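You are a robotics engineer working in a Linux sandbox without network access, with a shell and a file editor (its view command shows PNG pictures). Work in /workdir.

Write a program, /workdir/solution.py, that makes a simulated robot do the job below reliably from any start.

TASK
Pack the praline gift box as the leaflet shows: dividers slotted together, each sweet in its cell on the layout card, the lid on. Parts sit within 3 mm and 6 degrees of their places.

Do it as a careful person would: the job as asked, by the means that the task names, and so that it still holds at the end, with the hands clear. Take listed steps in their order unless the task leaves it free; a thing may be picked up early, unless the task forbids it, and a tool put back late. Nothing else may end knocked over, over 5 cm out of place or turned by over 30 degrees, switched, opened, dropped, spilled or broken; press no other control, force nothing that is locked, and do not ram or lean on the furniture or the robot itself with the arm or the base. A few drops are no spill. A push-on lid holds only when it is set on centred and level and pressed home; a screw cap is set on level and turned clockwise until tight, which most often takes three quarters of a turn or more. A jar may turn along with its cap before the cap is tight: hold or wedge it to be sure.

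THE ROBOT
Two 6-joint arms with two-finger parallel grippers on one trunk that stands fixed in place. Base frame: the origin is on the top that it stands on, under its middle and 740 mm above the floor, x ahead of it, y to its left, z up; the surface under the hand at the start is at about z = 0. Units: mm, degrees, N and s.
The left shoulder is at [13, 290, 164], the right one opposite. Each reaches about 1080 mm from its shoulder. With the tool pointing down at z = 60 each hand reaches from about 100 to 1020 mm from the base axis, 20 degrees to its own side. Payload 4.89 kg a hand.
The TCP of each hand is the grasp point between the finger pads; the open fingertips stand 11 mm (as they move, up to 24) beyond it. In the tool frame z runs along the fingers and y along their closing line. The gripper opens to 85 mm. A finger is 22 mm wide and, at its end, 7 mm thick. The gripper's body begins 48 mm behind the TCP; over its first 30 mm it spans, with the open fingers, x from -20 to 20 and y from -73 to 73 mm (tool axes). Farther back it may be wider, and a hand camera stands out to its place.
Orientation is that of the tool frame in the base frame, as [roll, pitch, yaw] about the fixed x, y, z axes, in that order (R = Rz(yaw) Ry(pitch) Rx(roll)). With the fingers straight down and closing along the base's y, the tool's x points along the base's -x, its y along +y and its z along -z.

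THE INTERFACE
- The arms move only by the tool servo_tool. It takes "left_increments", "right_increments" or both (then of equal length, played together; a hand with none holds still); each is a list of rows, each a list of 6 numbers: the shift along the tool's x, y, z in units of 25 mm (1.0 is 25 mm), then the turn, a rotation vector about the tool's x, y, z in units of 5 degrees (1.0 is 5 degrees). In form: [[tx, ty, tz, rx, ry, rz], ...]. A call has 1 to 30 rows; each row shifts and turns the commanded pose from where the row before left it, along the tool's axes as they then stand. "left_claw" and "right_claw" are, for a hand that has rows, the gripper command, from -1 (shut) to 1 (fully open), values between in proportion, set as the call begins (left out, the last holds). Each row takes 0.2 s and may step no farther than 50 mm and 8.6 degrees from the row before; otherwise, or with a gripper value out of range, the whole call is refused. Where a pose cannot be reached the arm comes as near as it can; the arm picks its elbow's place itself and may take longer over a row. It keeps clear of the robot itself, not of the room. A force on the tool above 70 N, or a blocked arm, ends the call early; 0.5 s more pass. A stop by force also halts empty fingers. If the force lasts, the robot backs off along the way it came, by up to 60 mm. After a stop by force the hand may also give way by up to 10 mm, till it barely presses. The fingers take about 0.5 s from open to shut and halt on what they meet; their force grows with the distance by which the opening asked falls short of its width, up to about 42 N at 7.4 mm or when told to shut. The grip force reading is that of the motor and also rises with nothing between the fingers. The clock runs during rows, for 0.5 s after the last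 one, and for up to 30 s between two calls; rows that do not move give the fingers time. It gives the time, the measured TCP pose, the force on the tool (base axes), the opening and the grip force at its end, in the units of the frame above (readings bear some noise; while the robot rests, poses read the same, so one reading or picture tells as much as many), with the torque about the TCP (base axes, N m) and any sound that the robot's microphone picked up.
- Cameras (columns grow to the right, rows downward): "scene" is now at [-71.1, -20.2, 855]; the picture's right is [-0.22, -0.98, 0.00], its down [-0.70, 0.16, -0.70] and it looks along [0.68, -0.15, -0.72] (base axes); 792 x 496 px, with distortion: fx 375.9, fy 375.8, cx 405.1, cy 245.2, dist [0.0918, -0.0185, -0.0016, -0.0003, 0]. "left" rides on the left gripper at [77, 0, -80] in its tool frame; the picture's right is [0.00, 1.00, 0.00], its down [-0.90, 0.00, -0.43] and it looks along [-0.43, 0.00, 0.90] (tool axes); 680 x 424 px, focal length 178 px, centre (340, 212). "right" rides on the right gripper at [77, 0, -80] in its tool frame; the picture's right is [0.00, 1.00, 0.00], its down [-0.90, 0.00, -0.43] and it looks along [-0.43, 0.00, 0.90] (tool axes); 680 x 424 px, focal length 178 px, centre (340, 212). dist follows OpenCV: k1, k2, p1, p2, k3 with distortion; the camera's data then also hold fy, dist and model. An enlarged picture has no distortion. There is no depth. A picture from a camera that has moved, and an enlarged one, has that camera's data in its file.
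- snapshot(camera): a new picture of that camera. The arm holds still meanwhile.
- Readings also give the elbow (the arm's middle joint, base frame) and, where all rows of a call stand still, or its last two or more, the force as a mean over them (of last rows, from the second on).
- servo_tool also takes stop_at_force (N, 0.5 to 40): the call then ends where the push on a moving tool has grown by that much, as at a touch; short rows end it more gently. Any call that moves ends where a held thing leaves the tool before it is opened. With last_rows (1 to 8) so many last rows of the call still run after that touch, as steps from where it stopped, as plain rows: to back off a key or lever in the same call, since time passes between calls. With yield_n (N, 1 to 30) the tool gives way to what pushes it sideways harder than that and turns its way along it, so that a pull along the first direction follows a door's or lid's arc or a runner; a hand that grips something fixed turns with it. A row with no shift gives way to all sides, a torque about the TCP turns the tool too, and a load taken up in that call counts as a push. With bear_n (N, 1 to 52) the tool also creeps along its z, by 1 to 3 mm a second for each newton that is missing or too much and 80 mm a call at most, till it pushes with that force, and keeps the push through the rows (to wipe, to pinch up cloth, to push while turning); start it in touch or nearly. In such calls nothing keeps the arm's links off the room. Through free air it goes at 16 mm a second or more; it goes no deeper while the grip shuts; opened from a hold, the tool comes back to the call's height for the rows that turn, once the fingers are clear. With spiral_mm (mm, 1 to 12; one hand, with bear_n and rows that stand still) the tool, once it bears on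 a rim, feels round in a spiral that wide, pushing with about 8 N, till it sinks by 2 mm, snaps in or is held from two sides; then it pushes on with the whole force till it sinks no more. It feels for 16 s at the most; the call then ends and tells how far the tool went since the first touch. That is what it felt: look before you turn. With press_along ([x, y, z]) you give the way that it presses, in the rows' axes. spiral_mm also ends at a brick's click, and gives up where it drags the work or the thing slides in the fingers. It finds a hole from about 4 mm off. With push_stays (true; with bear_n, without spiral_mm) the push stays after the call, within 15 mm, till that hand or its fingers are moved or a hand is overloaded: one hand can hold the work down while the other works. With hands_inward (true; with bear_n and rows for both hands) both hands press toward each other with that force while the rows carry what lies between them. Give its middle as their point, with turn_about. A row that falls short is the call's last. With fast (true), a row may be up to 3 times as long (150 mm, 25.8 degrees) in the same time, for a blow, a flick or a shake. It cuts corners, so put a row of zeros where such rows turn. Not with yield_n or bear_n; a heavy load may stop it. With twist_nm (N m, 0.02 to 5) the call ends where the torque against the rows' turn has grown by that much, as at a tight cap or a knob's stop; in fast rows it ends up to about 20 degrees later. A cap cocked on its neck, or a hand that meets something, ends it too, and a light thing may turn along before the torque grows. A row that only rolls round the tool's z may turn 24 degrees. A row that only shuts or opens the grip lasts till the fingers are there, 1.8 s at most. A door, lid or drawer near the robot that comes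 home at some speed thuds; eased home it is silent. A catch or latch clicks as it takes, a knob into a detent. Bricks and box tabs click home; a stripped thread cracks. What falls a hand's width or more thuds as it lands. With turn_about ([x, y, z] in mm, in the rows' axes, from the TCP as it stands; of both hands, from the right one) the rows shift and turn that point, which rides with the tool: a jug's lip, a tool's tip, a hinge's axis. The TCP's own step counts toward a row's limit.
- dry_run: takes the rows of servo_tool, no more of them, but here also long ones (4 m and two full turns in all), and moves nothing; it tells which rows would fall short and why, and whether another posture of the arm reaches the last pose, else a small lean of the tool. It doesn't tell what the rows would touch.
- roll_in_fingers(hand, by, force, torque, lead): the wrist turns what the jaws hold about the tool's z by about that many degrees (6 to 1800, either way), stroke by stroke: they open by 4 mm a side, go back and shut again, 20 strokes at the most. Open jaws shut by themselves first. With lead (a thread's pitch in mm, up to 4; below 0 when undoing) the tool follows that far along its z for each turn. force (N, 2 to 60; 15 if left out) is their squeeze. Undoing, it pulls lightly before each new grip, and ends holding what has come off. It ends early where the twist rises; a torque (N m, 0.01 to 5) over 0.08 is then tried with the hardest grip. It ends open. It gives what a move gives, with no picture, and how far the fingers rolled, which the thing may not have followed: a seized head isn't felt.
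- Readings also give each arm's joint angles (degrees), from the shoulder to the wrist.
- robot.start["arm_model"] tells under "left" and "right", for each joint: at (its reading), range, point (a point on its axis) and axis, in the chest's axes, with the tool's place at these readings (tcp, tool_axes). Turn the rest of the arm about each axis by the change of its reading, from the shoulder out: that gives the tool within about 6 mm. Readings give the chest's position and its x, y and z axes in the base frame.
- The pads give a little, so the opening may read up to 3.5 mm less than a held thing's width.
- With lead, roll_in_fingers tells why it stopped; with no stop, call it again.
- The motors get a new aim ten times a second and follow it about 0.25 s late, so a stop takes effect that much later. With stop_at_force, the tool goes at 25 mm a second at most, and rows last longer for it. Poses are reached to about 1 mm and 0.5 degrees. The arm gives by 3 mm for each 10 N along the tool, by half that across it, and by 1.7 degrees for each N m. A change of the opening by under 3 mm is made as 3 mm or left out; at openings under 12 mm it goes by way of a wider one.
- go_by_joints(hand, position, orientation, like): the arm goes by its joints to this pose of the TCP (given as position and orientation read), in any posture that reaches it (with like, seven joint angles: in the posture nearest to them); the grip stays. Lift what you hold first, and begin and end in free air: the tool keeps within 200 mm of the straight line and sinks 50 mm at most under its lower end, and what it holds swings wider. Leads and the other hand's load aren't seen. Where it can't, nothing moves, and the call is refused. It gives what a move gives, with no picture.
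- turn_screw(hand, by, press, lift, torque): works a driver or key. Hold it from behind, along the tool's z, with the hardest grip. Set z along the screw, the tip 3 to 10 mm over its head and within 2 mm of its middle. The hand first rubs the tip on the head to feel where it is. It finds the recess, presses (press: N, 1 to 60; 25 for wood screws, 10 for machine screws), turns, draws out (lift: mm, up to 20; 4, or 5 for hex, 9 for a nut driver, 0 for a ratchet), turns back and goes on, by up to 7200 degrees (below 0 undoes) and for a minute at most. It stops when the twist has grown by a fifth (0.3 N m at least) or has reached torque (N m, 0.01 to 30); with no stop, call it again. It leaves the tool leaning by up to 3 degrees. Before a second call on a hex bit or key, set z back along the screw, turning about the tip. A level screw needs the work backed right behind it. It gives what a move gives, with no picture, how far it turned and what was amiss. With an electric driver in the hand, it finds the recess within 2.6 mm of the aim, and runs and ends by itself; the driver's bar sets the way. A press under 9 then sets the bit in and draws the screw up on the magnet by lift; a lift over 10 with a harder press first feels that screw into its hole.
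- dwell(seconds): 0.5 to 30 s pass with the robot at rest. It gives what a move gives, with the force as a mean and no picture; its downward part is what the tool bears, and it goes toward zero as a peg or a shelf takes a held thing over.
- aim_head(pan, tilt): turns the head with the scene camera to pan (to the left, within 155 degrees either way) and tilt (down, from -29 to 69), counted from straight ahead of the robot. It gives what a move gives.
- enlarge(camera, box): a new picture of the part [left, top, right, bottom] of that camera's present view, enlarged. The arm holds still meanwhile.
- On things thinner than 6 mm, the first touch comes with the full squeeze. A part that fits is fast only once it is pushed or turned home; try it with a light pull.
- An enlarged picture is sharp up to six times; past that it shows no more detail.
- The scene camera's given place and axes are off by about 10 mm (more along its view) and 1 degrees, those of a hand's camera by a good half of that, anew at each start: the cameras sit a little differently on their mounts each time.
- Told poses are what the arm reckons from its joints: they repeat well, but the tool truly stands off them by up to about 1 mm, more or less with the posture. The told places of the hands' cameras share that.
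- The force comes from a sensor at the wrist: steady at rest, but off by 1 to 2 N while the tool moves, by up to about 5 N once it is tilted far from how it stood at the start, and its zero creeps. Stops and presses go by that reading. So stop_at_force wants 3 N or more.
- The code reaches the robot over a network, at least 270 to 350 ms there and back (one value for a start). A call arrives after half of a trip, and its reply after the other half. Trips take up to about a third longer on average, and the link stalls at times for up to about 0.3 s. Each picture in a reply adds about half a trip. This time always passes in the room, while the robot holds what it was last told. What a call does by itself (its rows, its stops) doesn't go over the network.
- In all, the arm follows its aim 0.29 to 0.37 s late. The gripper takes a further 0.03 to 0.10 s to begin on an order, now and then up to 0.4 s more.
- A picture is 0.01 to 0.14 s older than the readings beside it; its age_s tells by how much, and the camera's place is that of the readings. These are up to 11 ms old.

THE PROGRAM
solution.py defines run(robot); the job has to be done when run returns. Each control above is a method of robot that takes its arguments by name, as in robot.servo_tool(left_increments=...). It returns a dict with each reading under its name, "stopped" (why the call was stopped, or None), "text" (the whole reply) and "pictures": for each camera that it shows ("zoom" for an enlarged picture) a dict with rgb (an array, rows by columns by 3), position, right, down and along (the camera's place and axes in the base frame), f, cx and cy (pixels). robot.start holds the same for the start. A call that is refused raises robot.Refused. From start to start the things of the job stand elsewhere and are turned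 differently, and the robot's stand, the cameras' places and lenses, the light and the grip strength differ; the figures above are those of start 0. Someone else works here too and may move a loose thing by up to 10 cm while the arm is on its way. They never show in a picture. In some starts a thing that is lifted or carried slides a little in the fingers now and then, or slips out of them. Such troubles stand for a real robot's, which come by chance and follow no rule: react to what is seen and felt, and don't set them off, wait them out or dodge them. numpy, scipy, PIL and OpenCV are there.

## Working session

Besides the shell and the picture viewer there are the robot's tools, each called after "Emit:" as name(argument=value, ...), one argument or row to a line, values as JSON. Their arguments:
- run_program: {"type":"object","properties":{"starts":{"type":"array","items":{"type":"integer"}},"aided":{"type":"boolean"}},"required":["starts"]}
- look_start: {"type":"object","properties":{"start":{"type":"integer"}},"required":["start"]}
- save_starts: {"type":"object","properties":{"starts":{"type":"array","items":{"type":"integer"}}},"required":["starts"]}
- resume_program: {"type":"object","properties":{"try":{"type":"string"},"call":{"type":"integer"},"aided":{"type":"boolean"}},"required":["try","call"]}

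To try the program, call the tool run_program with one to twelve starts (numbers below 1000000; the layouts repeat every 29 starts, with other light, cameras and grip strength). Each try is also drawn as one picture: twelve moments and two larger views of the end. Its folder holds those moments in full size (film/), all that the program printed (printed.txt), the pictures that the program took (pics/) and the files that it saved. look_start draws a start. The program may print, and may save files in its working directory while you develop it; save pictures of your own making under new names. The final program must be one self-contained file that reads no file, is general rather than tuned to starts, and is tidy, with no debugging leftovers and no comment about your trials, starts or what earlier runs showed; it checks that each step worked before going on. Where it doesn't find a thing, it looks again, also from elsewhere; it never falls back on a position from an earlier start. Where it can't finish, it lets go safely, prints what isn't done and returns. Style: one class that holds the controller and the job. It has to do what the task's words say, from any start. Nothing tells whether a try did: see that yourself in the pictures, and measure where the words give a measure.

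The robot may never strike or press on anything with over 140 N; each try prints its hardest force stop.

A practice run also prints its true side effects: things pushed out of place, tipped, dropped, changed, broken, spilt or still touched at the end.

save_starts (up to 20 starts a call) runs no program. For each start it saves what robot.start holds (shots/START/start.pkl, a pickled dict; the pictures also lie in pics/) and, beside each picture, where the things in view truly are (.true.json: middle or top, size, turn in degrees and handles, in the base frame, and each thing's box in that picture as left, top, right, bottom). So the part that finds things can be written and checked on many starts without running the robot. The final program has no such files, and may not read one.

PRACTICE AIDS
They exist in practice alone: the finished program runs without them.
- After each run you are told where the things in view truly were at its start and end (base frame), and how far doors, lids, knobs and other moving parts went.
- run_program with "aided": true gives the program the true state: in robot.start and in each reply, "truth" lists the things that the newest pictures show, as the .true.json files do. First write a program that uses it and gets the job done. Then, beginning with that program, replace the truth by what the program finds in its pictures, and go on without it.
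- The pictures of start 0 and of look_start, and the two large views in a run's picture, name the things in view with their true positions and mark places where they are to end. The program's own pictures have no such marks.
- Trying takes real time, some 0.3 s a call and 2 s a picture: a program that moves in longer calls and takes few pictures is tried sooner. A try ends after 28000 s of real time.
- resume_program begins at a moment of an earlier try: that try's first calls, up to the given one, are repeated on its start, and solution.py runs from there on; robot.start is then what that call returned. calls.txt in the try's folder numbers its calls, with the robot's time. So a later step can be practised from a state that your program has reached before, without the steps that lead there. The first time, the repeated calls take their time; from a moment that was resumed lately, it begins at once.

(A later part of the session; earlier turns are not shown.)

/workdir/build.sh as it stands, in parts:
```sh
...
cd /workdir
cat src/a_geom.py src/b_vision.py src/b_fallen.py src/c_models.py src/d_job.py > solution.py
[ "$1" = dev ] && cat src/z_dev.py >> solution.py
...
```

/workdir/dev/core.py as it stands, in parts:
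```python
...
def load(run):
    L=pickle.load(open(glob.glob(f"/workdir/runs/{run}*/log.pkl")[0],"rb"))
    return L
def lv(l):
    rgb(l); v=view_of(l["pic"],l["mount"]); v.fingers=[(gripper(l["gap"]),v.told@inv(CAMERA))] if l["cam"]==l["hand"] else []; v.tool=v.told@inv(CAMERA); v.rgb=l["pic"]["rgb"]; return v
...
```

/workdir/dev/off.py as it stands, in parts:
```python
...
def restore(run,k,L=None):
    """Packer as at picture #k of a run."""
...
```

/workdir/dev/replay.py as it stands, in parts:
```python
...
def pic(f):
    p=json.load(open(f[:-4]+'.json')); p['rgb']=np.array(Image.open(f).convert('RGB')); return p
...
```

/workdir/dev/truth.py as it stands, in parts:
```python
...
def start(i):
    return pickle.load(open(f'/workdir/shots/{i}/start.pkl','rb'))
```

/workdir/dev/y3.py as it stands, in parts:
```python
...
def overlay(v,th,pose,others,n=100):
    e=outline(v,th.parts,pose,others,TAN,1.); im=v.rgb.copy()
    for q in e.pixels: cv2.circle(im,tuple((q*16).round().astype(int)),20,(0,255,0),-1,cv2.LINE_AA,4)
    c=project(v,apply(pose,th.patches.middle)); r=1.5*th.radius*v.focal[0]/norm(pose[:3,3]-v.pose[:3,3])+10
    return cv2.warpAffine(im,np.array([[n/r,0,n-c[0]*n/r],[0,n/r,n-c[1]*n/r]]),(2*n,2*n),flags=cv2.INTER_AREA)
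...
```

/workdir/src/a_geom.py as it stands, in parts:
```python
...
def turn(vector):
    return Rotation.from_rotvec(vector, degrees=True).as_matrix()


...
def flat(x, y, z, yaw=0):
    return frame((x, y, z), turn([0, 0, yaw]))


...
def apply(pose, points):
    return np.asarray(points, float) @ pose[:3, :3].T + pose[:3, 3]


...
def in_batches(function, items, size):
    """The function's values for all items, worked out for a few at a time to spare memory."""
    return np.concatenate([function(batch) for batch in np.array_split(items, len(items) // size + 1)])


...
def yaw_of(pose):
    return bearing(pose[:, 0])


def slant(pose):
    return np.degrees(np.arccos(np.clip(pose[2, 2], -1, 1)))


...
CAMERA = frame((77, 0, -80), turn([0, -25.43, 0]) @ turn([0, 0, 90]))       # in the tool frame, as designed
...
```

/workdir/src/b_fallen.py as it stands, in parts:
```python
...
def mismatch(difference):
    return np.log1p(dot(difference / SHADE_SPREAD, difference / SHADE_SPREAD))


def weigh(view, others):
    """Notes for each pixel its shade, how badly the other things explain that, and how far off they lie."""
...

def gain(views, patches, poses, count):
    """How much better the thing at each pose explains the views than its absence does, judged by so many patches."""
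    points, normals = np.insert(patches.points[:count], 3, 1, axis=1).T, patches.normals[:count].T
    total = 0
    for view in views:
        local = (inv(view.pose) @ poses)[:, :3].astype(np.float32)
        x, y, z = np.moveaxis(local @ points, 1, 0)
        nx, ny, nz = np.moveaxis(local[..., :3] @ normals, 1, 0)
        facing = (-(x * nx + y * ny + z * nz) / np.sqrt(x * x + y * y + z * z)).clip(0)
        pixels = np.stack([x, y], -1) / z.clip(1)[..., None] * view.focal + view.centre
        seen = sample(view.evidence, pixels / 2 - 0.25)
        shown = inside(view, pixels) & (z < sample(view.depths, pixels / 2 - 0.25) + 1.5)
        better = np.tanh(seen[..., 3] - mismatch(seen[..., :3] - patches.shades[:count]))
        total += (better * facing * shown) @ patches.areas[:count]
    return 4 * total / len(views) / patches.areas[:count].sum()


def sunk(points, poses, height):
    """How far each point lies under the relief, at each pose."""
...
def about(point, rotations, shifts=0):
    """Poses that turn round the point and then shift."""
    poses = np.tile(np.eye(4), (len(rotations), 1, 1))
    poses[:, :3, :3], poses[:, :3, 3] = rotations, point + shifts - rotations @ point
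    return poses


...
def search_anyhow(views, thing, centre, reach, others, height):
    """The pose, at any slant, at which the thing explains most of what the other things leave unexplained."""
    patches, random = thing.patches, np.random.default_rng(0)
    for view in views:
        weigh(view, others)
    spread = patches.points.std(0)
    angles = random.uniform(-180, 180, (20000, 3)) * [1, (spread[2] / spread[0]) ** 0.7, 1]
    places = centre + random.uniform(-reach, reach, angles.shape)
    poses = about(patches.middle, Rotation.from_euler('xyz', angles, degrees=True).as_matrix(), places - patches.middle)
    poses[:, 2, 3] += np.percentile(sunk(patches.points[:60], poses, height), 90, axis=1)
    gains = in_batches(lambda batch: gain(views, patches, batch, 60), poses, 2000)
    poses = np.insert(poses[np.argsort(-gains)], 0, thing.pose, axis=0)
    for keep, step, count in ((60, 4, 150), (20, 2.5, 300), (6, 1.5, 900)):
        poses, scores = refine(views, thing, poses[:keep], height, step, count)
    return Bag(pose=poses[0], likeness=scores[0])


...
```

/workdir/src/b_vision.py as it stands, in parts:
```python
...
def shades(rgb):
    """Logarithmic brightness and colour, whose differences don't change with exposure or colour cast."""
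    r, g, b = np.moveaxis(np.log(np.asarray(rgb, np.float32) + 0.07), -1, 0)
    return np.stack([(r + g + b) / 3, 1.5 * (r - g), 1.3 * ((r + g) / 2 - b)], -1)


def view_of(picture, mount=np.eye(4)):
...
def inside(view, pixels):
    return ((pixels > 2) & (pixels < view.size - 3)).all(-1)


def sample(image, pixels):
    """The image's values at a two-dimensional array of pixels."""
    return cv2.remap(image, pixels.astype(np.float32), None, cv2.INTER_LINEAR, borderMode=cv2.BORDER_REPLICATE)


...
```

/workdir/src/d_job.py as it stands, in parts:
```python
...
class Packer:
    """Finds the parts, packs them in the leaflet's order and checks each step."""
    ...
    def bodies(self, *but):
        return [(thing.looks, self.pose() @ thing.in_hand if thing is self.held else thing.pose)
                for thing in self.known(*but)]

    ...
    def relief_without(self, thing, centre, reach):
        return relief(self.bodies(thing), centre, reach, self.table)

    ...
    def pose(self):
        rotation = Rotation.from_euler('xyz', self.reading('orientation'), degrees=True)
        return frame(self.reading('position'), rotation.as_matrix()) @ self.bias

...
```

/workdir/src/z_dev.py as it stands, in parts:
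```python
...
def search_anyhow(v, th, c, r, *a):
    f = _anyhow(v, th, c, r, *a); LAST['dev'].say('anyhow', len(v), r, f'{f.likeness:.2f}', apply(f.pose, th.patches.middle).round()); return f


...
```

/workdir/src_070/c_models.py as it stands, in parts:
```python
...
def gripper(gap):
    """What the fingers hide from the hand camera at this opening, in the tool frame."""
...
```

```bash
cd /workdir; cat dev/core.py | head -40; cat dev/y3.py; cat dev/par.sh; cat src/z_dev.py | head -70
```

```text
import sys,glob,pickle
for f in ('a_geom','b_vision','b_fallen','c_models'): exec(open(f'/workdir/src/{f}.py').read())
from mont import *
from truth import *
np.set_printoptions(precision=2,suppress=True,linewidth=200)
def tp(t):
    P=flat(*t['centre'][:2],t['foot_top_z'][0],t['yaw'])
    return P@frame((0,-t['size'][1]/2,0)) if t['name'] in('praline leaflet','layout card') else P
ALIAS={'box':'gift box','lid':'ribboned lid','leaflet':'praline leaflet','mat':'gift box'}
def err(th,pose,T):
    c=[tp(t) for t in T if t['name']==ALIAS.get(th.name,th.name)]
    if not c: return None
    P=min(c,key=lambda P:norm(P[:2,3]-pose[:2,3])); e=offset(P,pose); e[5]=wrap(e[5],th.period) if th.period>1 else 0; return e
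from showlog import rgb
def load(run):
    L=pickle.load(open(glob.glob(f"/workdir/runs/{run}*/log.pkl")[0],"rb"))
    return L
def lv(l):
    rgb(l); v=view_of(l["pic"],l["mount"]); v.fingers=[(gripper(l["gap"]),v.told@inv(CAMERA))] if l["cam"]==l["hand"] else []; v.tool=v.told@inv(CAMERA); v.rgb=l["pic"]["rgb"]; return v
def draw(v,outs=(),pose=None):
    im=v.rgb.copy()
    for e in outs:
        if e.view is not v: continue
        ok=(abs(misfit(e,pose))<.3+.7/e.scale)&(e.weight>.3)
        for p,o in zip(project(v,apply(pose,e.points)),ok): cv2.circle(im,tuple((p*16).round().astype(int)),16,(0,255,0) if o else (255,0,0),-1,cv2.LINE_AA,4)
    return im
from off import *
import time
def cases(tag,runs=None):
    for d in sorted(glob.glob('/workdir/runs/047*')):
        run=d.split('/')[-1]
        if runs and run.split('start')[1] not in runs: continue
        L=load(run); groups={}
        for i,l in enumerate(L):
            if l['tag']==tag: groups.setdefault(l['idx'],[]).append(i)
        for idx,ks in groups.items():
            if len(ks)<4: continue
            p,_,_=restore(run,ks[0]+1,L); l=L[ks[-1]]
            c=[t for t in p.to_pack if t.name==l['cur']]; th=c[idx%2] if len(c)>1 else c[0]
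            yield run[9:]+'/'+str(idx),p,th,[lv(L[k]) for k in ks],l['point'],l['true']
def overlay(v,th,pose,others,n=100):
    e=outline(v,th.parts,pose,others,TAN,1.); im=v.rgb.copy()
    for q in e.pixels: cv2.circle(im,tuple((q*16).round().astype(int)),20,(0,255,0),-1,cv2.LINE_AA,4)
    c=project(v,apply(pose,th.patches.middle)); r=1.5*th.radius*v.focal[0]/norm(pose[:3,3]-v.pose[:3,3])+10
    return cv2.warpAffine(im,np.array([[n/r,0,n-c[0]*n/r],[0,n/r,n-c[1]*n/r]]),(2*n,2*n),flags=cv2.INTER_AREA)
if __name__=='__main__':
    tag=sys.argv[1]; out={}; sel=sys.argv[3].split(',') if len(sys.argv)>3 and sys.argv[3] else None
    for name,p,th,views,point,t in cases(tag,sys.argv[2].split(',')):
        if sel and not any(s in th.name or s==name for s in sel): continue
        t0=time.time(); others=p.bodies(th); H=relief(others,p.box.pose[:3,3],p.table); t1=time.time()
        f=search_anyhow(views,th,point,110 if tag=='wide' else 12,others,H); t2=time.time()
        F=way_round(views,th,f.pose,others,H); t3=time.time()
        out[name]=dict(th=th.name,t=t,mid=th.patches.middle,T=(t1-t0,t2-t1,t3-t2),F=[(r.pose,r.likeness,r.support,r.shown.sum(),len(r.shown),gain(views,th.patches,r.pose[None],9999)[0]) for r in F])
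    pickle.dump(out,open(f'flips_{tag}_{sys.argv[2][:2]}.pkl','wb'))
#!/bin/bash
python3 y3.py $1 61,64,68 $2 & python3 y3.py $1 60,75,30 $2; wait


# ================================================================ dev harness
import pickle, resource, time, traceback
np.set_printoptions(precision=2, suppress=True, linewidth=200)
ALIAS = {'box': 'gift box', 'lid': 'ribboned lid', 'leaflet': 'praline leaflet'}
_fit = fit
LAST = {}


def fit(*a, **k):
    r = _fit(*a, **k); LAST['fit'] = r; LAST.setdefault('all', []).append(r); return r


_search = search


def search(*a, **k):
    r = _search(*a, **k); LAST['search'] = r[0]; return r


_anyhow = search_anyhow


def search_anyhow(v, th, c, r, *a):
    f = _anyhow(v, th, c, r, *a); LAST['dev'].say('anyhow', len(v), r, f'{f.likeness:.2f}', apply(f.pose, th.patches.middle).round()); return f


class Spy:
    def __init__(s, robot, dev): s.r, s.d, s.start, s.Refused, s.n = robot, dev, robot.start, robot.Refused, 0
    def __getattr__(s, name):
        def call(**k):
            r = getattr(s.r, name)(**k); s.n += 1; s.clock = r.get('clock', 0) or getattr(s, 'clock', 0)
            s.d.note(r)
            if r.get('stopped') and 'as much as was asked' not in r['stopped']: s.d.say('STOP', r['stopped'])
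            if name in ('snapshot', 'enlarge'):
                p = r['pictures']['zoom' if name == 'enlarge' else k['camera']]
                fr = [f.name for f in traceback.extract_stack()[:-1] if f.name not in ('look', 'picture', '<genexpr>', '<listcomp>')]
                s.d.log.append(dict(tag=fr[-1], stack=fr[-4:], n=s.n, pic=dict(p, rgb=None, png=cv2.imencode('.jpg', p['rgb'][..., ::-1], [1, 97, cv2.IMWRITE_JPEG_SAMPLING_FACTOR, cv2.IMWRITE_JPEG_SAMPLING_FACTOR_444])[1]), cam=k['camera'], hand=s.d.hand, pose=s.d.pose(), mount=s.d.mount, gap=s.d.reading('finger_gap'),
                                    truth=r.get('truth'), cur=s.d.cur, table=s.d.table, held=(s.d.held.in_hand if s.d.held else None), poses=[(t.name, t.pose.copy()) for t in s.d.known()], idx=[k for k, t in enumerate(s.d.dividers) if t is getattr(s.d, 'th', None)]))
            return r
        return call


class Dev(Packer):
    def __init__(s, robot):
        s.log, s.truth, s.cur, s.lines = [], {}, '', []
        super().__init__(Spy(robot, s)); s.note(robot.start)
    def say(s, *a): s.lines.append(f'[{s.robot.n} #{len(s.log)}] ' + ' '.join(map(str, a)))
    def note(s, r):
        T = r.get('truth') or []
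        for n in set(t['name'] for t in T): s.truth[n] = [t for t in T if t['name'] == n]
    def err(s, th, pose=None):
        pose = th.pose if pose is None else pose
        c = s.truth.get(ALIAS.get(th.name, th.name))
        if not c or pose is None: return ''
        def tp(t):
            P = flat(*t['centre'][:2], t['foot_top_z'][0], t['yaw'])
            return P @ frame((0, -t['size'][1] / 2, 0)) if th.height > 100 else P
        t = min(c, key=lambda t: norm(tp(t)[:2, 3] - pose[:2, 3])); e = offset(tp(t), pose); e[5] = wrap(e[5], getattr(th, 'symmetry', 360) or 1e-3)
        return f"err {e[[0, 1, 2, 5]].round(1)}" + (f" TILT {t['tilt']}" if t['tilt'] else '')
    def candidates(s, view, th, c, r, n):
        f = super().candidates(view, th, c, r, n); s.say('spot' if n > 3 else '  recog', th.name, '; '.join(f'{g.likeness:.2f}+{getattr(g, "worth", 0) - g.likeness:.2f} ' + s.err(th, g.pose) for g in f[:2 if n > 3 else 1])); return f
    def measure(s, th, views, *a, **k):
        before = th.pose; LAST['all'] = []; ok = super().measure(th, views, *a, **k); f = max([r for r in LAST['all'] if len(r.outlines) == len(views)] or [LAST['fit']], key=lambda r: r.support)
        s.say('measure', th.name, len(views), ok, f'{f.support:.2f}', 'moved', offset(before, f.pose)[[0, 1, 2, 5]].round(1), s.err(th, f.pose), f'slant {slant(f.pose):.1f}' if len(views) > 1 else ''); return ok
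    def face(s, th, *a):
        r = super().face(th, *a); s.say('face', th.name, np.array(r), s.err(th)); return r
    def calibrate(s):
        r = super().calibrate(); s.say('mount', offset(np.eye(4), s.mount), 'table', round(s.table, 2)); return r
```

```bash
cd /workdir/dev; cat ../runs/072_start224/printed.txt | head; cat > z7.py <<'E'
from off import *
from replay import pic
L=load('073_start224')
for k,l in enumerate(L[:62]): print(k+1,l['n'],l['tag'],l['stack'][-3:],l['cur'],l['held'] is not None)
E
python3 z7.py | tail -32
```

```text
Trying again: stopped in row 9 (right hand): the held thing left the tool; the commanded pose is now the measured one.
31 47 spot ['survey', 'find', 'spot']  False
32 48 spot ['survey', 'find', 'spot']  False
33 49 spot ['survey', 'find', 'spot']  False
34 51 measure_surfaces ['run', 'survey', 'measure_surfaces']  False
35 53 measure_surfaces ['run', 'survey', 'measure_surfaces']  False
36 56 measure_surfaces ['run', 'survey', 'measure_surfaces']  False
37 58 find ['run', 'survey', 'find']  False
38 59 spot ['survey', 'find', 'spot']  False
39 60 spot ['survey', 'find', 'spot']  False
40 61 spot ['survey', 'find', 'spot']  False
41 62 spot ['survey', 'find', 'spot']  False
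42 64 inspect ['confirm', 'locate', 'inspect'] long divider False
43 66 inspect ['confirm', 'locate', 'inspect'] long divider False
44 68 reach_for ['advance', 'pick', 'reach_for'] long divider False
45 75 align ['advance', 'place', 'align'] long divider True
46 80 align ['advance', 'place', 'align'] long divider True
47 85 inspect ['confirm', 'locate', 'inspect'] long divider False
48 87 inspect ['confirm', 'locate', 'inspect'] long divider False
49 89 inspect ['confirm', 'locate', 'inspect'] long divider False
50 91 inspect ['confirm', 'locate', 'inspect'] long divider False
51 93 reach_for ['advance', 'pick', 'reach_for'] long divider False
52 99 align ['advance', 'place', 'align'] long divider True
53 102 align ['advance', 'place', 'align'] long divider True
54 107 inspect ['confirm', 'locate', 'inspect'] long divider False
55 109 inspect ['confirm', 'locate', 'inspect'] long divider False
56 111 inspect ['confirm', 'locate', 'inspect'] short divider False
57 113 inspect ['confirm', 'locate', 'inspect'] short divider False
58 115 reach_for ['advance', 'pick', 'reach_for'] short divider False
59 125 align ['advance', 'place', 'align'] short divider True
60 130 inspect ['confirm', 'locate', 'inspect'] short divider False
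61 132 inspect ['confirm', 'locate', 'inspect'] short divider False
62 134 inspect ['confirm', 'locate', 'inspect'] short divider False
```

```bash
cd /workdir/dev; cat > z7.py <<'E'
from off import *
from replay import pic
import time
L=load('073_start224')
p,_,_=restore('073_start224',44,L)
print([(t.name,t.pose[:3,3].round(),round(yaw_of(t.pose))) for t in p.dividers],p.rack.pose[:3,3],p.box.pose[:3,3])
def V(n):
    v=view_of(pic(f'/workdir/runs/072_start224/pics/{n:03d}_zoom.png'),p.mount); v.fingers=[(gripper(85),v.told@inv(CAMERA))]; v.rgb=pic(f'/workdir/runs/072_start224/pics/{n:03d}_zoom.png')['rgb']; return v
views=[V(n) for n in (99,102,104,106)]
th=p.dividers[0]
tools=np.array([(v.told@inv(CAMERA))[:3,3] for v in views]); print(tools)
for v in views:
    d=v.pose[:3,:3]@np.r_[(v.size/2-v.centre)/v.focal,1]; o=v.pose[:3,3]; print(o,o+d*(p.table+10-o[2])/d[2],v.focal)
if __name__=='__main__':
  point=np.r_[tools.mean(0)[:2],p.table+10]
  v=views[0]; d=v.pose[:3,:3]@np.r_[(v.size/2-v.centre)/v.focal,1]; o=v.pose[:3,3]; point=o+d*(p.table+10-o[2])/d[2]
  others=p.bodies(th); H=p.relief_without(th,point,400)
  f=search_anyhow(views,th,point,120,others,H); print(f.likeness,apply(f.pose,th.patches.middle),yaw_of(f.pose),slant(f.pose))
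  th.pose=flat(728,-292,28-th.patches.middle[2],86)
  print(gain(views,th.patches,th.pose[None],900))
  f2=search_anyhow(views,th,point,120,others,H); print(f2.likeness,apply(f2.pose,th.patches.middle),yaw_of(f2.pose),slant(f2.pose))
  from y3 import overlay
  ims=[np.hstack([overlay(v,th,q.pose,others,130) for v in views]) for q in (f,f2)]
  cv2.imwrite('a.png',np.vstack(ims)[...,::-1])
E
python3 z7.py
```

```text
[('long divider', array([ 728., -415.,    4.]), 90), ('long divider', array([ 685., -415.,    4.]), 90), ('short divider', array([ 817., -415.,    4.]), 90), ('short divider', array([ 773., -415.,    4.]), 90)] [ 750.7  -415.42   -1.05] [ 748.16 -205.09    0.95]
[[ 837.26 -311.76  100.6 ]
 [ 654.04 -285.11  101.03]
 [ 792.04 -342.46  101.79]
 [ 811.31 -123.8   102.88]]
[ 839.9  -239.84  178.16] [ 721.04 -227.06    8.95] [303.2 303.2]
[ 620.42 -221.88  178.92] [ 711.53 -198.81    8.95] [253.4 253.4]
[ 720.12 -339.72  179.35] [ 729.17 -217.98    8.95] [304.5 304.5]
[ 738.96 -121.78  180.06] [ 726.87 -240.94    8.95] [304.5 304.5]
0.004568835254758596 [ 628.63 -118.65   43.29] -154.63407104395463 135.08215812945795
[0.26]
0.3381560742855072 [ 728.24 -292.68   27.68] 86.64772866338002 5.565813737273481
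```

View /workdir/dev/a.png

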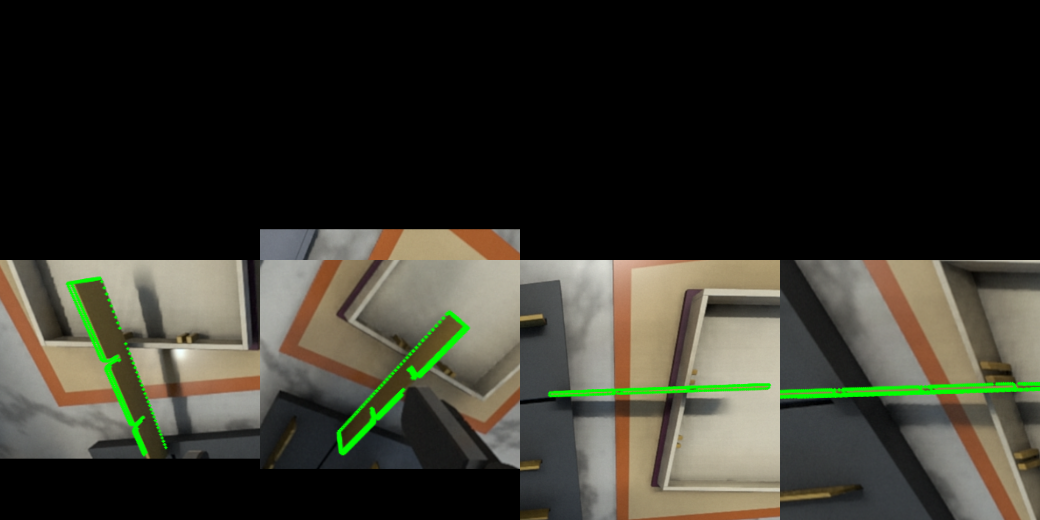

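```bash
cd /workdir/dev; cat > z8.py <<'E'
# collect benchmark of wide tours -> bench.pkl
from off import *
from y3 import cases
from replay import pic
out=[]
def pack(name,p,th,views,point,true):
    for v in views: v.rgb=None
    out.append(dict(name=name,th=p.to_pack.index(th),poses=[t.pose for t in [p.mat,p.box,p.rack,p.leaflet,p.card,*p.to_pack,p.board]],table=p.table,pics=views,point=point,true=true))
for d in sorted(glob.glob('/workdir/runs/0[4-7]*/log.pkl')):
    run=d.split('/')[-2]
    if int(run[:3])<49: continue
    try: L=load(run)
    except Exception as e: print(run,e); continue
    ks=[k for k,l in enumerate(L) if l['tag']=='tour']
    if ks: print(run,len(ks),[(k,L[k]['cur']) for k in ks[:16:4]])
E
python3 z8.py; python3 - <<'E'
import pickle,glob
L=pickle.load(open(glob.glob('/workdir/runs/047_start60/log.pkl')[0],'rb'))
for l in L:
    if l['tag']=='wide': print(l['idx'],l['cur'],l['true'],l['point']); break
E
```

```text
049_start60 88 [(70, 'long divider'), (74, 'long divider'), (79, 'long divider'), (83, 'long divider')]
049_start61 78 [(49, 'long divider'), (53, 'long divider'), (58, 'long divider'), (62, 'long divider')]
049_start64 83 [(74, 'dark praline'), (78, 'dark praline'), (82, 'dark praline'), (86, 'dark praline')]
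051_start60 32 [(1, 'long divider'), (5, 'long divider'), (10, 'long divider'), (14, 'long divider')]
052_start107 8 [(63, 'long divider'), (67, 'long divider')]
052_start111 317 [(171, 'marzipan bar'), (175, 'marzipan bar'), (179, 'marzipan bar'), (183, 'marzipan bar')]
052_start34 8 [(75, 'dark praline'), (79, 'dark praline')]
052_start56 16 [(104, 'foiled praline'), (108, 'foiled praline'), (126, 'marzipan bar'), (130, 'marzipan bar')]
052_start72 8 [(110, 'marzipan bar'), (114, 'marzipan bar')]
053_start116 8 [(96, 'raspberry praline'), (100, 'raspberry praline')]
053_start117 8 [(71, 'short divider'), (75, 'short divider')]
053_start119 8 [(76, 'long divider'), (80, 'long divider')]
053_start125 24 [(87, 'short divider'), (91, 'short divider'), (96, 'short divider'), (100, 'short divider')]
053_start126 8 [(109, 'marzipan bar'), (113, 'marzipan bar')]
054_start111 8 [(93, 'pistachio praline'), (97, 'pistachio praline')]
054_start144 8 [(70, 'short divider'), (74, 'short divider')]
054_start145 8 [(46, 'long divider'), (50, 'long divider')]
054_start152 8 [(43, 'long divider'), (47, 'long divider')]
054_start163 8 [(84, 'raspberry praline'), (88, 'raspberry praline')]
055_start170 136 [(51, 'long divider'), (55, 'long divider'), (60, 'long divider'), (64, 'long divider')]
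055_start172 128 [(44, 'long divider'), (48, 'long divider'), (82, 'short divider'), (86, 'short divider')]
055_start179 128 [(43, 'long divider'), (47, 'long divider'), (58, 'long divider'), (62, 'long divider')]
055_start180 244 [(43, 'long divider'), (47, 'long divider'), (52, 'long divider'), (56, 'long divider')]
064_start179 23 [(1, 'long divider'), (5, 'long divider'), (10, 'long divider'), (14, 'long divider')]
065_start170 128 [(1, 'short divider'), (5, 'short divider'), (10, 'short divider'), (14, 'short divider')]
066_start170 128 [(1, 'short divider'), (5, 'short divider'), (10, 'short divider'), (14, 'short divider')]
068_start170 24 [(1, 'short divider'), (5, 'short divider'), (10, 'short divider'), (14, 'short divider')]
069_start200 8 [(108, 'marzipan bar'), (112, 'marzipan bar')]
069_start204 6 [(106, 'foiled praline'), (110, 'foiled praline')]
069_start207 16 [(74, 'short divider'), (78, 'short divider'), (138, 'marzipan bar'), (142, 'marzipan bar')]
069_start208 16 [(60, 'short divider'), (64, 'short divider'), (122, 'marzipan bar'), (126, 'marzipan bar')]
069_start209 38 [(63, 'short divider'), (67, 'short divider'), (71, 'short divider'), (75, 'short divider')]
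071_start221 8 [(57, 'short divider'), (61, 'short divider')]
072_start225 8 [(61, 'short divider'), (65, 'short divider')]
072_start228 24 [(64, 'short divider'), (68, 'short divider'), (73, 'short divider'), (77, 'short divider')]
072_start231 8 [(53, 'long divider'), (57, 'long divider')]
073_start230 8 [(83, 'dark praline'), (87, 'dark praline')]
073_start233 16 [(94, 'raspberry praline'), (98, 'raspberry praline'), (115, 'foiled praline'), (119, 'foiled praline')]
073_start235 16 [(71, 'dark praline'), (75, 'dark praline'), (111, 'foiled praline'), (115, 'foiled praline')]
0 long divider {'name': 'long divider', 'centre': [809.0, -180.0, 18.0], 'size': [123.0, 2.0, 20.0], 'yaw': 51.0, 'tilt': 100, 'foot_top_z': [6.0, 29.0]} [ 821.59817108 -187.8827721    10.        ]
```

```bash
cd /workdir/dev; cat > z8.py <<'E'
# collect benchmark of wide tours -> bench.pkl
from off import *
from replay import pic
out=[]
def centre(views,table):
    c=[]
    for v in views:
        d=v.pose[:3,:3]@np.r_[(v.size/2-v.centre)/v.focal,1]; o=v.pose[:3,3]; c.append(o+d*(table+10-o[2])/d[2])
    return np.mean(c,0)
def add(name,run,L,ks,true=None,idx=None,point=None):
    p,_,_=restore(run,ks[0]+1,L); l=L[ks[0]]
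    c=[t for t in p.to_pack if t.name==l['cur']]; views=[lv(L[k]) for k in ks]
    point=centre(views,p.table) if point is None else point
    if true is None:
        T=[t for k in ks for t in (L[k]['truth'] or []) if t['name']==l['cur']]
        if not T: return
        if len(c)>1:
            th=min(c,key=lambda t:norm(t.pose[:2,3]-point[:2]) - 1000*(t in [p.dividers[i] for i in l.get('idx',[])])); o=[t for t in c if t is not th][0]
            true=max(T,key=lambda t:norm(np.array(t['centre'][:2])-o.pose[:2,3]))
        else: th,true=c[0],T[0]
    else: th=c[idx%2] if len(c)>1 else c[0]
    if abs(np.array(true['centre'][:2])-point[:2]).max()>110: return
    for k in ks: L[k]['pic']['rgb']=None
    out.append(dict(name=name,n=int(run.split('start')[1]),th=p.to_pack.index(th),poses=[t.pose for t in [p.mat,p.box,p.rack,p.leaflet,p.card,*p.to_pack,p.board]],table=p.table,ls=[{a:L[k][a] for a in('pic','mount','gap','cam','hand')} for k in ks],point=point,true=true))
    print(name,th.name,true['centre'],true['tilt'],point.round())
for d in sorted(glob.glob('/workdir/runs/0[4-7]*/log.pkl')):
    run=d.split('/')[-2]
    if int(run[:3]) not in (47,52,53,54,69,71,72,73) or run=='052_start111': continue
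    L=load(run)
    if run[:3]=='047':
        g={}
        for i,l in enumerate(L):
            if l['tag']=='wide': g.setdefault(l['idx'],[]).append(i)
        for idx,ks in g.items():
            if len(ks)==4 and ('divider' in L[ks[0]]['cur'] or idx%3==0): add(run+'/'+str(idx),run,L,ks,L[ks[-1]]['true'],idx,L[ks[-1]]['point'])
        continue
    for k,l in enumerate(L):
        if l['tag']=='tour' and L[k-1]['tag']!='tour' and all(L[j]['tag']=='tour' for j in range(k,min(k+7,len(L)))): add(run+'#'+str(k),run,L,list(range(k,k+4)))
# the missed one
L=load('073_start224'); l=L[43]
for j,n in enumerate((99,102,104,106)):
    q=pic(f'/workdir/runs/072_start224/pics/{n:03d}_zoom.png'); q['png']=cv2.imencode('.png',q['rgb'][...,::-1])[1]; q['rgb']=None
    L[44+j]=dict(l,pic=q,gap=85.)
add('072_start224','073_start224',L,[44,45,46,47],dict(name='long divider',centre=[728,-292,28],tilt=5),0)
pickle.dump(out,open('bench.pkl','wb')); print(len(out))
E
python3 z8.py | tail -45; ls -la bench.pkl
```

```text
047_start68/6 raspberry praline [338.0, 94.0, 19.0] 0 [337.  90.  10.]
047_start68/9 blueberry praline [297.0, 198.0, 14.0] 180 [316. 233.  10.]
047_start75/0 long divider [727.0, 390.0, 7.0] 90 [731. 392.  10.]
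047_start75/1 long divider [809.0, 389.0, 21.0] 90 [821. 389.  10.]
047_start75/2 short divider [834.0, 244.0, 13.0] 90 [833. 236.  10.]
047_start75/3 short divider [674.0, 432.0, 17.0] 78 [666. 427.  10.]
047_start75/9 blueberry praline [615.0, 436.0, 13.0] 90 [630. 483.  10.]
047_start75/6 raspberry praline [757.0, 411.0, 19.0] 0 [758. 413.  10.]
052_start107#63 long divider [868.0, 238.0, 22.0] 0 [830. 289.  10.]
052_start34#75 dark praline [369.0, -116.0, 16.0] 0 [ 414. -128.   10.]
052_start56#104 foiled praline [526.0, 514.0, 16.0] 0 [575. 461.  10.]
052_start56#126 marzipan bar [618.0, 609.0, 15.0] 0 [625. 609.  10.]
052_start72#110 marzipan bar [628.0, 587.0, 15.0] 0 [647. 573.  11.]
053_start116#96 raspberry praline [682.0, 82.0, 16.0] 0 [682.  25.   9.]
053_start117#71 short divider [816.0, -415.0, 15.0] 0 [ 814. -410.   10.]
053_start119#76 long divider [416.0, 265.0, 15.0] 0 [403. 297.  11.]
053_start125#87 short divider [910.0, 259.0, 13.0] 90 [910. 281.  11.]
053_start125#96 short divider [910.0, 259.0, 13.0] 90 [907. 254.  11.]
053_start125#105 short divider [898.0, 257.0, 22.0] 0 [913. 251.  11.]
053_start126#109 marzipan bar [340.0, -158.0, 15.0] 0 [ 271. -120.   11.]
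054_start111#93 pistachio praline [419.0, -174.0, 15.0] 0 [ 356. -188.   11.]
054_start144#70 short divider [735.0, 388.0, 20.0] 5 [737. 388.  11.]
054_start145#46 long divider [737.0, -205.0, 16.0] 0 [ 728. -198.   10.]
054_start152#43 long divider [728.0, -365.0, 21.0] 6 [ 728. -303.    9.]
054_start163#84 raspberry praline [548.0, 511.0, 16.0] 0 [593. 465.  10.]
069_start200#108 marzipan bar [279.0, -124.0, 15.0] 0 [269. -70.  11.]
069_start207#74 short divider [781.0, -305.0, 12.0] 0 [ 778. -307.   10.]
069_start207#138 marzipan bar [809.0, -57.0, 15.0] 1 [ 826. -113.   10.]
069_start208#60 short divider [369.0, 108.0, 24.0] 10 [368. 105.  11.]
069_start208#122 marzipan bar [277.0, -148.0, 15.0] 0 [ 265. -112.   11.]
069_start209#63 short divider [909.0, 253.0, 15.0] 0 [895. 274.  10.]
069_start209#143 marzipan bar [614.0, 577.0, 15.0] 0 [652. 542.  10.]
071_start221#57 short divider [910.0, 301.0, 22.0] 0 [908. 302.  11.]
072_start225#61 short divider [817.0, 316.0, 12.0] 0 [815. 302.  11.]
072_start228#64 short divider [910.0, 252.0, 15.0] 0 [934. 251.  10.]
072_start228#73 short divider [910.0, 252.0, 15.0] 0 [908. 272.  10.]
072_start228#82 short divider [909.0, 253.0, 15.0] 0 [916. 266.  10.]
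072_start231#53 long divider [700.0, 473.0, 12.0] 0 [698. 480.  10.]
073_start230#83 dark praline [536.0, 536.0, 16.0] 0 [540. 507.  11.]
073_start233#94 raspberry praline [682.0, 98.0, 16.0] 0 [685.  59.   9.]
073_start233#115 foiled praline [710.0, -92.0, 15.0] 0 [ 740. -158.    9.]
073_start235#71 dark praline [417.0, -146.0, 16.0] 0 [ 461. -160.   10.]
073_start235#111 foiled praline [360.0, 52.0, 19.0] 0 [358.  55.  10.]
072_start224 long divider [728, -292, 28] 5 [ 722. -221.    9.]
67
-rw-r--r-- 1 agent agent 34103948 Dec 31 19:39 bench.pkl
```

```bash
cd /workdir/dev; cat > z9.py <<'E'
from off import *
import time
B=pickle.load(open('bench.pkl','rb'))
def setup(b):
    p=Packer(Bag(start=start(b['n']%29))); p.table=b['table']
    for t,P in zip([p.mat,p.box,p.rack,p.leaflet,p.card,*p.to_pack,p.board],b['poses']): t.pose=P
    views=[lv(dict(l,pic=dict(l['pic']))) for l in b['ls']]
    return p,p.to_pack[b['th']],views
def gain2(views, patches, poses, count, floor=-1):
    points, normals = np.insert(patches.points[:count], 3, 1, axis=1).T, patches.normals[:count].T
    total = 0
    for view in views:
        local = (inv(view.pose) @ poses)[:, :3].astype(np.float32)
        x, y, z = np.moveaxis(local @ points, 1, 0)
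        nx, ny, nz = np.moveaxis(local[..., :3] @ normals, 1, 0)
        facing = (-(x * nx + y * ny + z * nz) / np.sqrt(x * x + y * y + z * z)).clip(0)
        pixels = np.stack([x, y], -1) / z.clip(1)[..., None] * view.focal + view.centre
        seen = sample(view.evidence, pixels / 2 - 0.25)
        shown = inside(view, pixels) & (z < sample(view.depths, pixels / 2 - 0.25) + 1.5)
        better = np.tanh(seen[..., 3] - mismatch(seen[..., :3] - patches.shades[:count]))
        better = np.maximum(better, floor*-better)
        total += (better * facing * shown) @ patches.areas[:count]
    return 4 * total / len(views) / patches.areas[:count].sum()
def refine2(views, thing, poses, height, step, count, floor,seed):
    patches, random = thing.patches, np.random.default_rng(count+seed)
    spread = patches.points.std(0)
    strides = step * np.r_[(spread / spread.mean()) ** 0.3, np.degrees((spread @ spread - spread ** 2) ** -0.5)]
    for _ in range(6):
        steps = strides * random.normal(size=(24, 6)) * np.r_[0, random.uniform(0.2, 1, 23)][:, None]
        variants = (poses[:, None] @ about(patches.middle, turn(steps[:, 3:]), steps[:, :3])).reshape(-1, 4, 4)
        buried = sunk(patches.points[:count], variants, height) - (0.5 if thing.soft else 7)
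        scores = (gain2(views, patches, variants, count,floor) - buried.clip(0, 1).mean(1)).reshape(len(poses), -1)
        poses = variants.reshape(len(poses), -1, 4, 4)[np.arange(len(poses)), scores.argmax(1)]
    order = np.argsort(-scores.max(1))
    return poses[order], scores.max(1)[order]
def search2(views,thing,centre,reach,height,seed,f0,stages):
    patches, random = thing.patches, np.random.default_rng(seed)
    spread = patches.points.std(0)
    angles = random.uniform(-180, 180, (20000, 3)) * [1, (spread[2] / spread[0]) ** 0.7, 1]
    places = centre + random.uniform(-reach, reach, angles.shape)
    poses = about(patches.middle, Rotation.from_euler('xyz', angles, degrees=True).as_matrix(), places - patches.middle)
    poses[:, 2, 3] += np.percentile(sunk(patches.points[:60], poses, height), 90, axis=1)
    gains = in_batches(lambda batch: gain2(views, patches, batch, 60,f0), poses, 2000)
    poses = poses[np.argsort(-gains)]
    for keep, step, count, floor in stages:
        poses, scores = refine2(views, thing, poses[:keep], height, step, count,floor,seed)
    return Bag(pose=poses[0], likeness=scores[0])
VAR={'old':(-1,((60,4,150,-1),(20,2.5,300,-1),(6,1.5,900,-1))),
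     'c0':(0,((60,4,150,-1),(20,2.5,300,-1),(6,1.5,900,-1))),
     'c00':(0,((60,4,150,0),(20,2.5,300,-1),(6,1.5,900,-1))),
     'c22':(-.2,((60,4,150,-.2),(20,2.5,300,-1),(6,1.5,900,-1))),
     'x0':(0,((150,6,60,0),(60,4,150,-1),(20,2.5,300,-1),(6,1.5,900,-1))),
     'x2':(-.2,((150,6,60,-.2),(60,4,150,-1),(20,2.5,300,-1),(6,1.5,900,-1))),
}
if __name__=='__main__':
  part=int(sys.argv[1]); names=sys.argv[2].split(','); seeds=range(int(sys.argv[3])); sel=sys.argv[4].split(',') if len(sys.argv)>4 else None
  C=[b for b in B if not sel or any(s in b['name'] or s in b['true']['name'] for s in sel)]
  for b in C[part::2]:
    p,th,views=setup(b); others=p.bodies(th); H=p.relief_without(th,b['point'],400)
    for v in views: weigh(v,others)
    row=[]
    for n in names:
        r=[]
        for s in seeds:
            f=search2(views,th,b['point'],120,H,s,*VAR[n]); d=norm(apply(f.pose,th.patches.middle)[:2]-b['true']['centre'][:2]); r.append((f.likeness,d))
        row.append(r)
    print(b['name'],th.name[:5],'|',' | '.join(' '.join(f'{l:.2f}'+('' if l>=.08 and d<15 else '!' if l<.08 else '?') for l,d in r) for r in row),flush=True)
E
export OMP_NUM_THREADS=1 OPENBLAS_NUM_THREADS=1; time python3 z9.py 0 old,c0,c00,c22,x0,x2 4 072_start224
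```

```text
072_start224 long  | 0.00! 0.00! 0.00! 0.00! | 0.33 0.34 0.34 0.34 | 0.33 0.32 0.32 0.34 | 0.33 0.33 0.34 0.34 | 0.34 0.34 0.34 0.34 | 0.35 0.35 0.34 0.34
real	1m2.313s
user	1m5.480s
sys	0m1.756s
```

```bash
cd /workdir/dev; export OMP_NUM_THREADS=1 OPENBLAS_NUM_THREADS=1; time (python3 z9.py 0 old,c0,c22,x2 1 > o1.txt & python3 z9.py 1 old,c0,c22,x2 1 > o2.txt; wait); cat o1.txt o2.txt | grep -E '[!?]'; cat o1.txt o2.txt | wc -l
```

```text
047_start68/1 long  | 0.57? | 0.57? | 0.57 | 0.59?
053_start119#76 long  | 0.01! | 0.25 | 0.25 | 0.26
054_start144#70 short | 0.00! | 0.37 | 0.36 | 0.37
054_start152#43 long  | 0.02! | 0.40 | 0.41 | 0.40
072_start228#73 short | 0.01! | 0.33 | 0.33 | 0.32
072_start231#53 long  | 0.26? | 0.44 | 0.42 | 0.44
072_start224 long  | 0.00! | 0.33 | 0.33 | 0.35
047_start68/2 short | 0.79? | 0.79? | 0.80? | 0.84?
053_start117#71 short | 0.01! | 0.29 | 0.30 | 0.29
053_start125#105 short | 0.00! | 0.44 | 0.43 | 0.45
054_start145#46 long  | 0.01! | 0.33 | 0.32 | 0.31
069_start208#60 short | 0.00! | 0.41 | 0.40 | 0.41
069_start209#63 short | 0.00! | 0.34 | 0.35 | 0.35
071_start221#57 short | 0.00! | 0.39 | 0.39 | 0.40
072_start228#64 short | 0.12? | 0.29 | 0.28 | 0.29
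67
real	6m20.714s
user	12m21.990s
sys	0m0.910s
```

```bash
cd /workdir; python3 - <<'E'
f='src/b_fallen.py'; s=open(f).read()
s=s.replace('''def gain(views, patches, poses, count):
    """How much better the thing at each pose explains the views than its absence does, judged by so many patches."""
''','''def gain(views, patches, poses, count, floor=-1):
    """How much better the thing at each pose explains the views than its absence does, judged by so many patches.

    With a floor of zero only the patches that fit count, so that a pose that is partly right gains something.
    """
''')
s=s.replace("better = np.tanh(seen[..., 3] - mismatch(seen[..., :3] - patches.shades[:count]))","better = np.tanh(seen[..., 3] - mismatch(seen[..., :3] - patches.shades[:count])).clip(floor)")
s=s.replace("gain(views, patches, batch, 60), poses, 2000)","gain(views, patches, batch, 60, floor=0), poses, 2000)")
open(f,'w').write(s)
E
grep -n -i "foiled" runs/073_start235/trace.txt | cut -c1-170 | tail -32; sed -n 557,668p src/d_job.py
```

```text
40:[44 #28] spot foiled praline 0.79+0.80 err [-0.6  0.4  0.3  0. ]; 0.82+0.77 err [-0.5  0.5  0.3  0. ]
41:[45 #29]   recog foiled praline 0.87+0.75 err [-1.1  0.6  0.3  0. ]
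187:[272 #104] ===== foiled praline
188:[276 #106]   recog foiled praline 0.91+0.58 err [-0.3  0.6  0.3  0. ]
189:[276 #106] measure foiled praline 2 True 0.65 moved [-0.  -0.1 -0.5  0. ] err [-0.3  0.6 -0.2  0. ] slant 0.0
190:[278 #107] measure foiled praline 1 True 0.77 moved [ 0.3 -0.2  0.   0. ] err [-0.1  0.8 -0.2  0. ] 
198:[291 #110] measure foiled praline 2 True 0.50 moved [-0.2  1.1  5.8  0. ] err [-1.   0.6  6.1 -0. ] slant 0.0
199:[291 #110] IN PLACE foiled praline False [-0.2  1.1  5.8 -0. ]
201:[293 #111] measure foiled praline 1 True 0.52 moved [-0.5 -0.2  0.   0. ] err [-0.8  0.1  6.1 -0. ] 
203:[296 #111] LET GO <run_path>.Trouble: the fingers missed the foiled praline
208:[318 #121] measure foiled praline 2 True 0.48 moved [-0.1  0.9 -2.   0. ] err [-0.6  0.2 -0.9  0. ] slant 0.0
209:[318 #121] IN PLACE foiled praline True [ 0.6 -0.  -1.3 -0. ]
261:[374 #139] measure foiled praline 2 True 0.52 moved [-0.3 -0.2 -1.  -0. ] err [-0.4  0.1 -1.9  0. ] slant 0.2
262:[374 #139] IN PLACE foiled praline True [ 0.4 -0.2 -2.3 -0. ]
        self.follow([self.aim] * 3 + way, bear_n=force, press_along=(-self.aim[2, :3]).tolist())
        self.aim = self.pose()
        self.withdraw()

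    def holding(self, thing):
        halted = self.reading('finger_gap') > max(self.asked_gap + 0.5, 0.6 * thing.width)
        return halted and self.reading('grip_force') > 2.5

    def reach_for(self, thing, grip, opening):
        """Brings the open fingers down round the thing, to the grip's pose in its frame."""
        over = self.points([thing])[:, 2].max() + 18 - fingertips(thing.pose @ grip)
        self.travel(raised(thing.pose @ grip, over), opening)
        view = self.look(self.points([thing]))
        if slant(thing.pose) < UPRIGHT and not self.measure(thing, [view], 0):
            raise Trouble(f'the {thing.name} has moved')
        self.settle(raised(thing.pose @ grip, over - 12), (1, 0.4, 1, 9, 9, 0.5))
        depth = self.pose()[2, 3] - (thing.pose @ grip)[2, 3]
        if self.lower(depth, 3) < depth - 2:
            self.withdraw()
            self.locate_neighbours(thing)
            raise Trouble(f'the fingers met something over the {thing.name}')

    def squeeze(self, thing, width):
        self.grip(width - SWEET_SQUEEZE if thing.soft else 0)

    def lift(self, thing, in_hand):
        if not self.holding(thing):
            raise Trouble(f'the fingers missed the {thing.name}')
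        thing.in_hand, self.held = in_hand, thing
        self.rise(12, 4)

    def pick(self, thing, views):
        if thing.key and not thing.fallen and self.face(thing, views, (0, 180)).max() < 0.2:
            raise Trouble(f'could not see the notches of the {thing.name}')
        grip = self.best_grip(thing)
        if not grip.clear:
            raise Trouble(f'the {thing.name} is out of reach')
        self.reach_for(thing, grip.pose, self.opening(thing))
        self.squeeze(thing, thing.width)
        self.lift(thing, inv(grip.pose @ twist(offset(thing.pose @ grip.pose, self.pose()) * (X + Z + PITCH))))

    def measure_held(self, view):
        """Notes how the held thing now sits in the fingers."""
        thing, tool = self.held, self.pose()
        if not self.holding(thing):
            raise Trouble(f'the {thing.name} slipped out')
        moves, spans = (np.eye(6), (5, 1.5)) if thing is self.lid else (Y[None], None)
        result = fit([view], moved(thing.in_hand, thing.parts), tool, moves, spans, self.bodies(thing), CREAM)
        if result.support > BORNE_OUT:
            thing.in_hand = inv(tool) @ result.pose @ thing.in_hand

    def align(self, thing, height):
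        """Brings the held thing to the height over its place, until a picture shows it there."""
        leeway = np.array([0.7, 0.7, 1.5, 9, 9, 9] if thing.soft else [0.5, 0.4, 1.5, 9, 9, 0.3])
        for attempt in range(8):
            view = self.look(self.points([self.box]))
            if thing is not self.lid and not self.measure(self.box, [view], 3):
                return False
            self.measure_held(view)
            tool = raised(self.goal(thing), height) @ inv(thing.in_hand)
            if (abs(offset(tool, self.pose())) < leeway * (1 + attempt / 8)).all():
                break
            self.settle(tool, 0.8 * leeway)
        return True

    def set_down(self, thing, goal, drop=0):
        """Lowers the held thing to the goal, or to the drop height over it, and lets go if it came that far."""
        depth = (self.pose() @ thing.in_hand - goal)[2, 3] - drop
        left = depth - self.lower(depth + (0 if drop else 3), 1, 6)
        if thing in self.dividers and 2 < left < 9:
            left -= self.lower(left + 3, 1, FIRM_PUSH)
        if left > 3:
            self.withdraw(depth - left, 4)
            if thing in self.dividers and left > 17:
                raise Trouble(f'the {thing.name} has slid in the fingers')
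            return False
        thing.pose, thing.fallen = goal, False
        self.release(thing.width + (5 if thing.soft else 13))
        return True

    def release(self, gap):
        self.held = None
        self.grip(gap)
        self.withdraw()

    def check_box_beside_lid(self, height):
        """Measures the box with the held lid drawn aside, as it hides the box once it is over it."""
        tool = raised(self.goal(self.lid), height) @ inv(self.lid.in_hand)
        self.travel(frame(-45 * unit(tool[:3, 0] * [1, 1, 0])) @ tool)
        if not self.measure(self.box, [self.look(self.points([self.box]))], 3):
            self.locate(self.box)

    def place(self, thing):
        entry = 23 if thing in self.dividers else 29
        for _ in range(3):
            if thing is self.lid:
                self.check_box_beside_lid(entry + 10)
            tool = self.goal(thing) @ inv(thing.in_hand)
            self.travel(raised(tool, entry))
            drop = self.box.pose[2, 3] + DIVIDER_TOP + 1 - fingertips(tool) if thing.soft else 0
            if not self.align(thing, entry):
                self.locate(self.box)
            elif self.set_down(thing, self.goal(thing), drop):
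                return
        raise Trouble(f'the {thing.name} did not go all the way down')

    def in_place(self, thing):
        """Whether the thing is in its place, as far as pictures resolve the turn and the height of a small sweet."""
        error = offset(self.goal(thing), thing.pose)
        turned, high = abs(error[5]) - np.degrees(0.6 / thing.radius), abs(error[2]) - 1.5 * thing.soft
        return norm(error[:2]) < 2.5 and high < 3 and turned < 5 and slant(thing.pose) < 4
```

```bash
cd /workdir; sed -n 1,56p src/d_job.py; sed -n 893,909p src/d_job.py
```

```text
# ---------------------------------------------------------------- the job

ROW_UNITS = np.array([25, 25, 25, 5, 5, 5])
ROOM = 25               # what the arm should keep from everything
LEAST_ROOM = 6          # and what it must
ABOVE_ALL = 300         # a height that clears the leaflet and the card wherever they stand
LOOKOUT = 400
SWEET_SQUEEZE = 4.2     # how far under a sweet's width the fingers are asked to shut
FIRM_PUSH = 13
EDGE_GRIP = 16          # the opening asked for to hold a divider by its long edges
CELL_GAP = 25           # the widest opening with which the fingers fit into a cell
UPRIGHT = 12            # up to this slant a thing counts as standing
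TRIES = 16
UNCALIBRATED = (28, 28, 14, 3)      # how far off in x, y, z and yaw the box may seem before calibration


class Trouble(Exception):
    """A step that didn't work."""


class Packer:
    """Finds the parts, packs them in the leaflet's order and checks each step."""

    def __init__(self, robot):
        self.robot, self.state = robot, robot.start
        self.hand = self.aim = self.held = None
        self.mount = np.eye(4)      # from the camera's told pose to its true one
        self.bias = np.eye(4)       # from the tool's pose as it reads to the pose that goes with the camera's
        self.table, self.asked_gap = 0, FULL_GAP
        self.idle_arm = np.zeros((0, 3))
        self.random = np.random.default_rng(0)
        self.mat, self.board, self.rack = the_mat(), the_board(), the_rack()
        self.box, self.lid = the_box(), the_lid()
        self.leaflet, self.card, self.bar, self.pralines = the_leaflet(), the_card(), the_bar(), the_pralines()
        self.dividers = [divider(True, flat(0, y, FLOOR)) for y in GUIDES]
        self.dividers += [divider(False, flat(x, SHORT_MIDDLE, FLOOR, 90)) for x in CROSSINGS]
        self.bar.place = flat(0, BAR_ROW, FLOOR)
        self.to_pack = [*self.dividers, *self.pralines, self.bar, self.lid]
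        self.packed = []

    # ------------------------------------------------------------ what is known

    def known(self, *but):
        things = [self.mat, self.board, self.rack, self.box, self.leaflet, self.card, *self.to_pack]
        return [thing for thing in things if thing.pose is not None and thing not in but]

    def boxed(self, thing):
        return (abs(apply(inv(self.box.pose), thing.pose[:3, 3])[:2]) < 60).all()

    def contents(self, thing):
        """What lies in the thing, which is nothing unless it is the box."""
        loose = [other for other in self.known(self.held, self.lid) if other in self.to_pack]
        return [other for other in loose if thing is self.box and self.boxed(other)]

        return None

    def let_go(self):
        """Puts down what the hand still holds, and draws the hand up. A divider is pressed square as it lands."""
        thing = self.held
        if thing is None:
            return self.release(self.reading('finger_gap') + 10)
        tool = self.resting_place(thing) if self.holding(thing) else None
        if tool is not None:
            self.follow(self.way_to(raised(tool, 6)).poses)
        if self.holding(thing):
            self.lower(self.underside(self.aim) - self.table + 3, 1, FIRM_PUSH if thing in self.dividers else 4)
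        thing.pose, thing.fallen = self.pose() @ thing.in_hand, thing is not self.lid
        if not self.holding(thing):
            thing.pose = flat(*thing.pose[:2, 3], self.table + thing.foot, yaw_of(thing.pose))
        self.release(self.reading('finger_gap') + (12 if thing.soft else 26))
```

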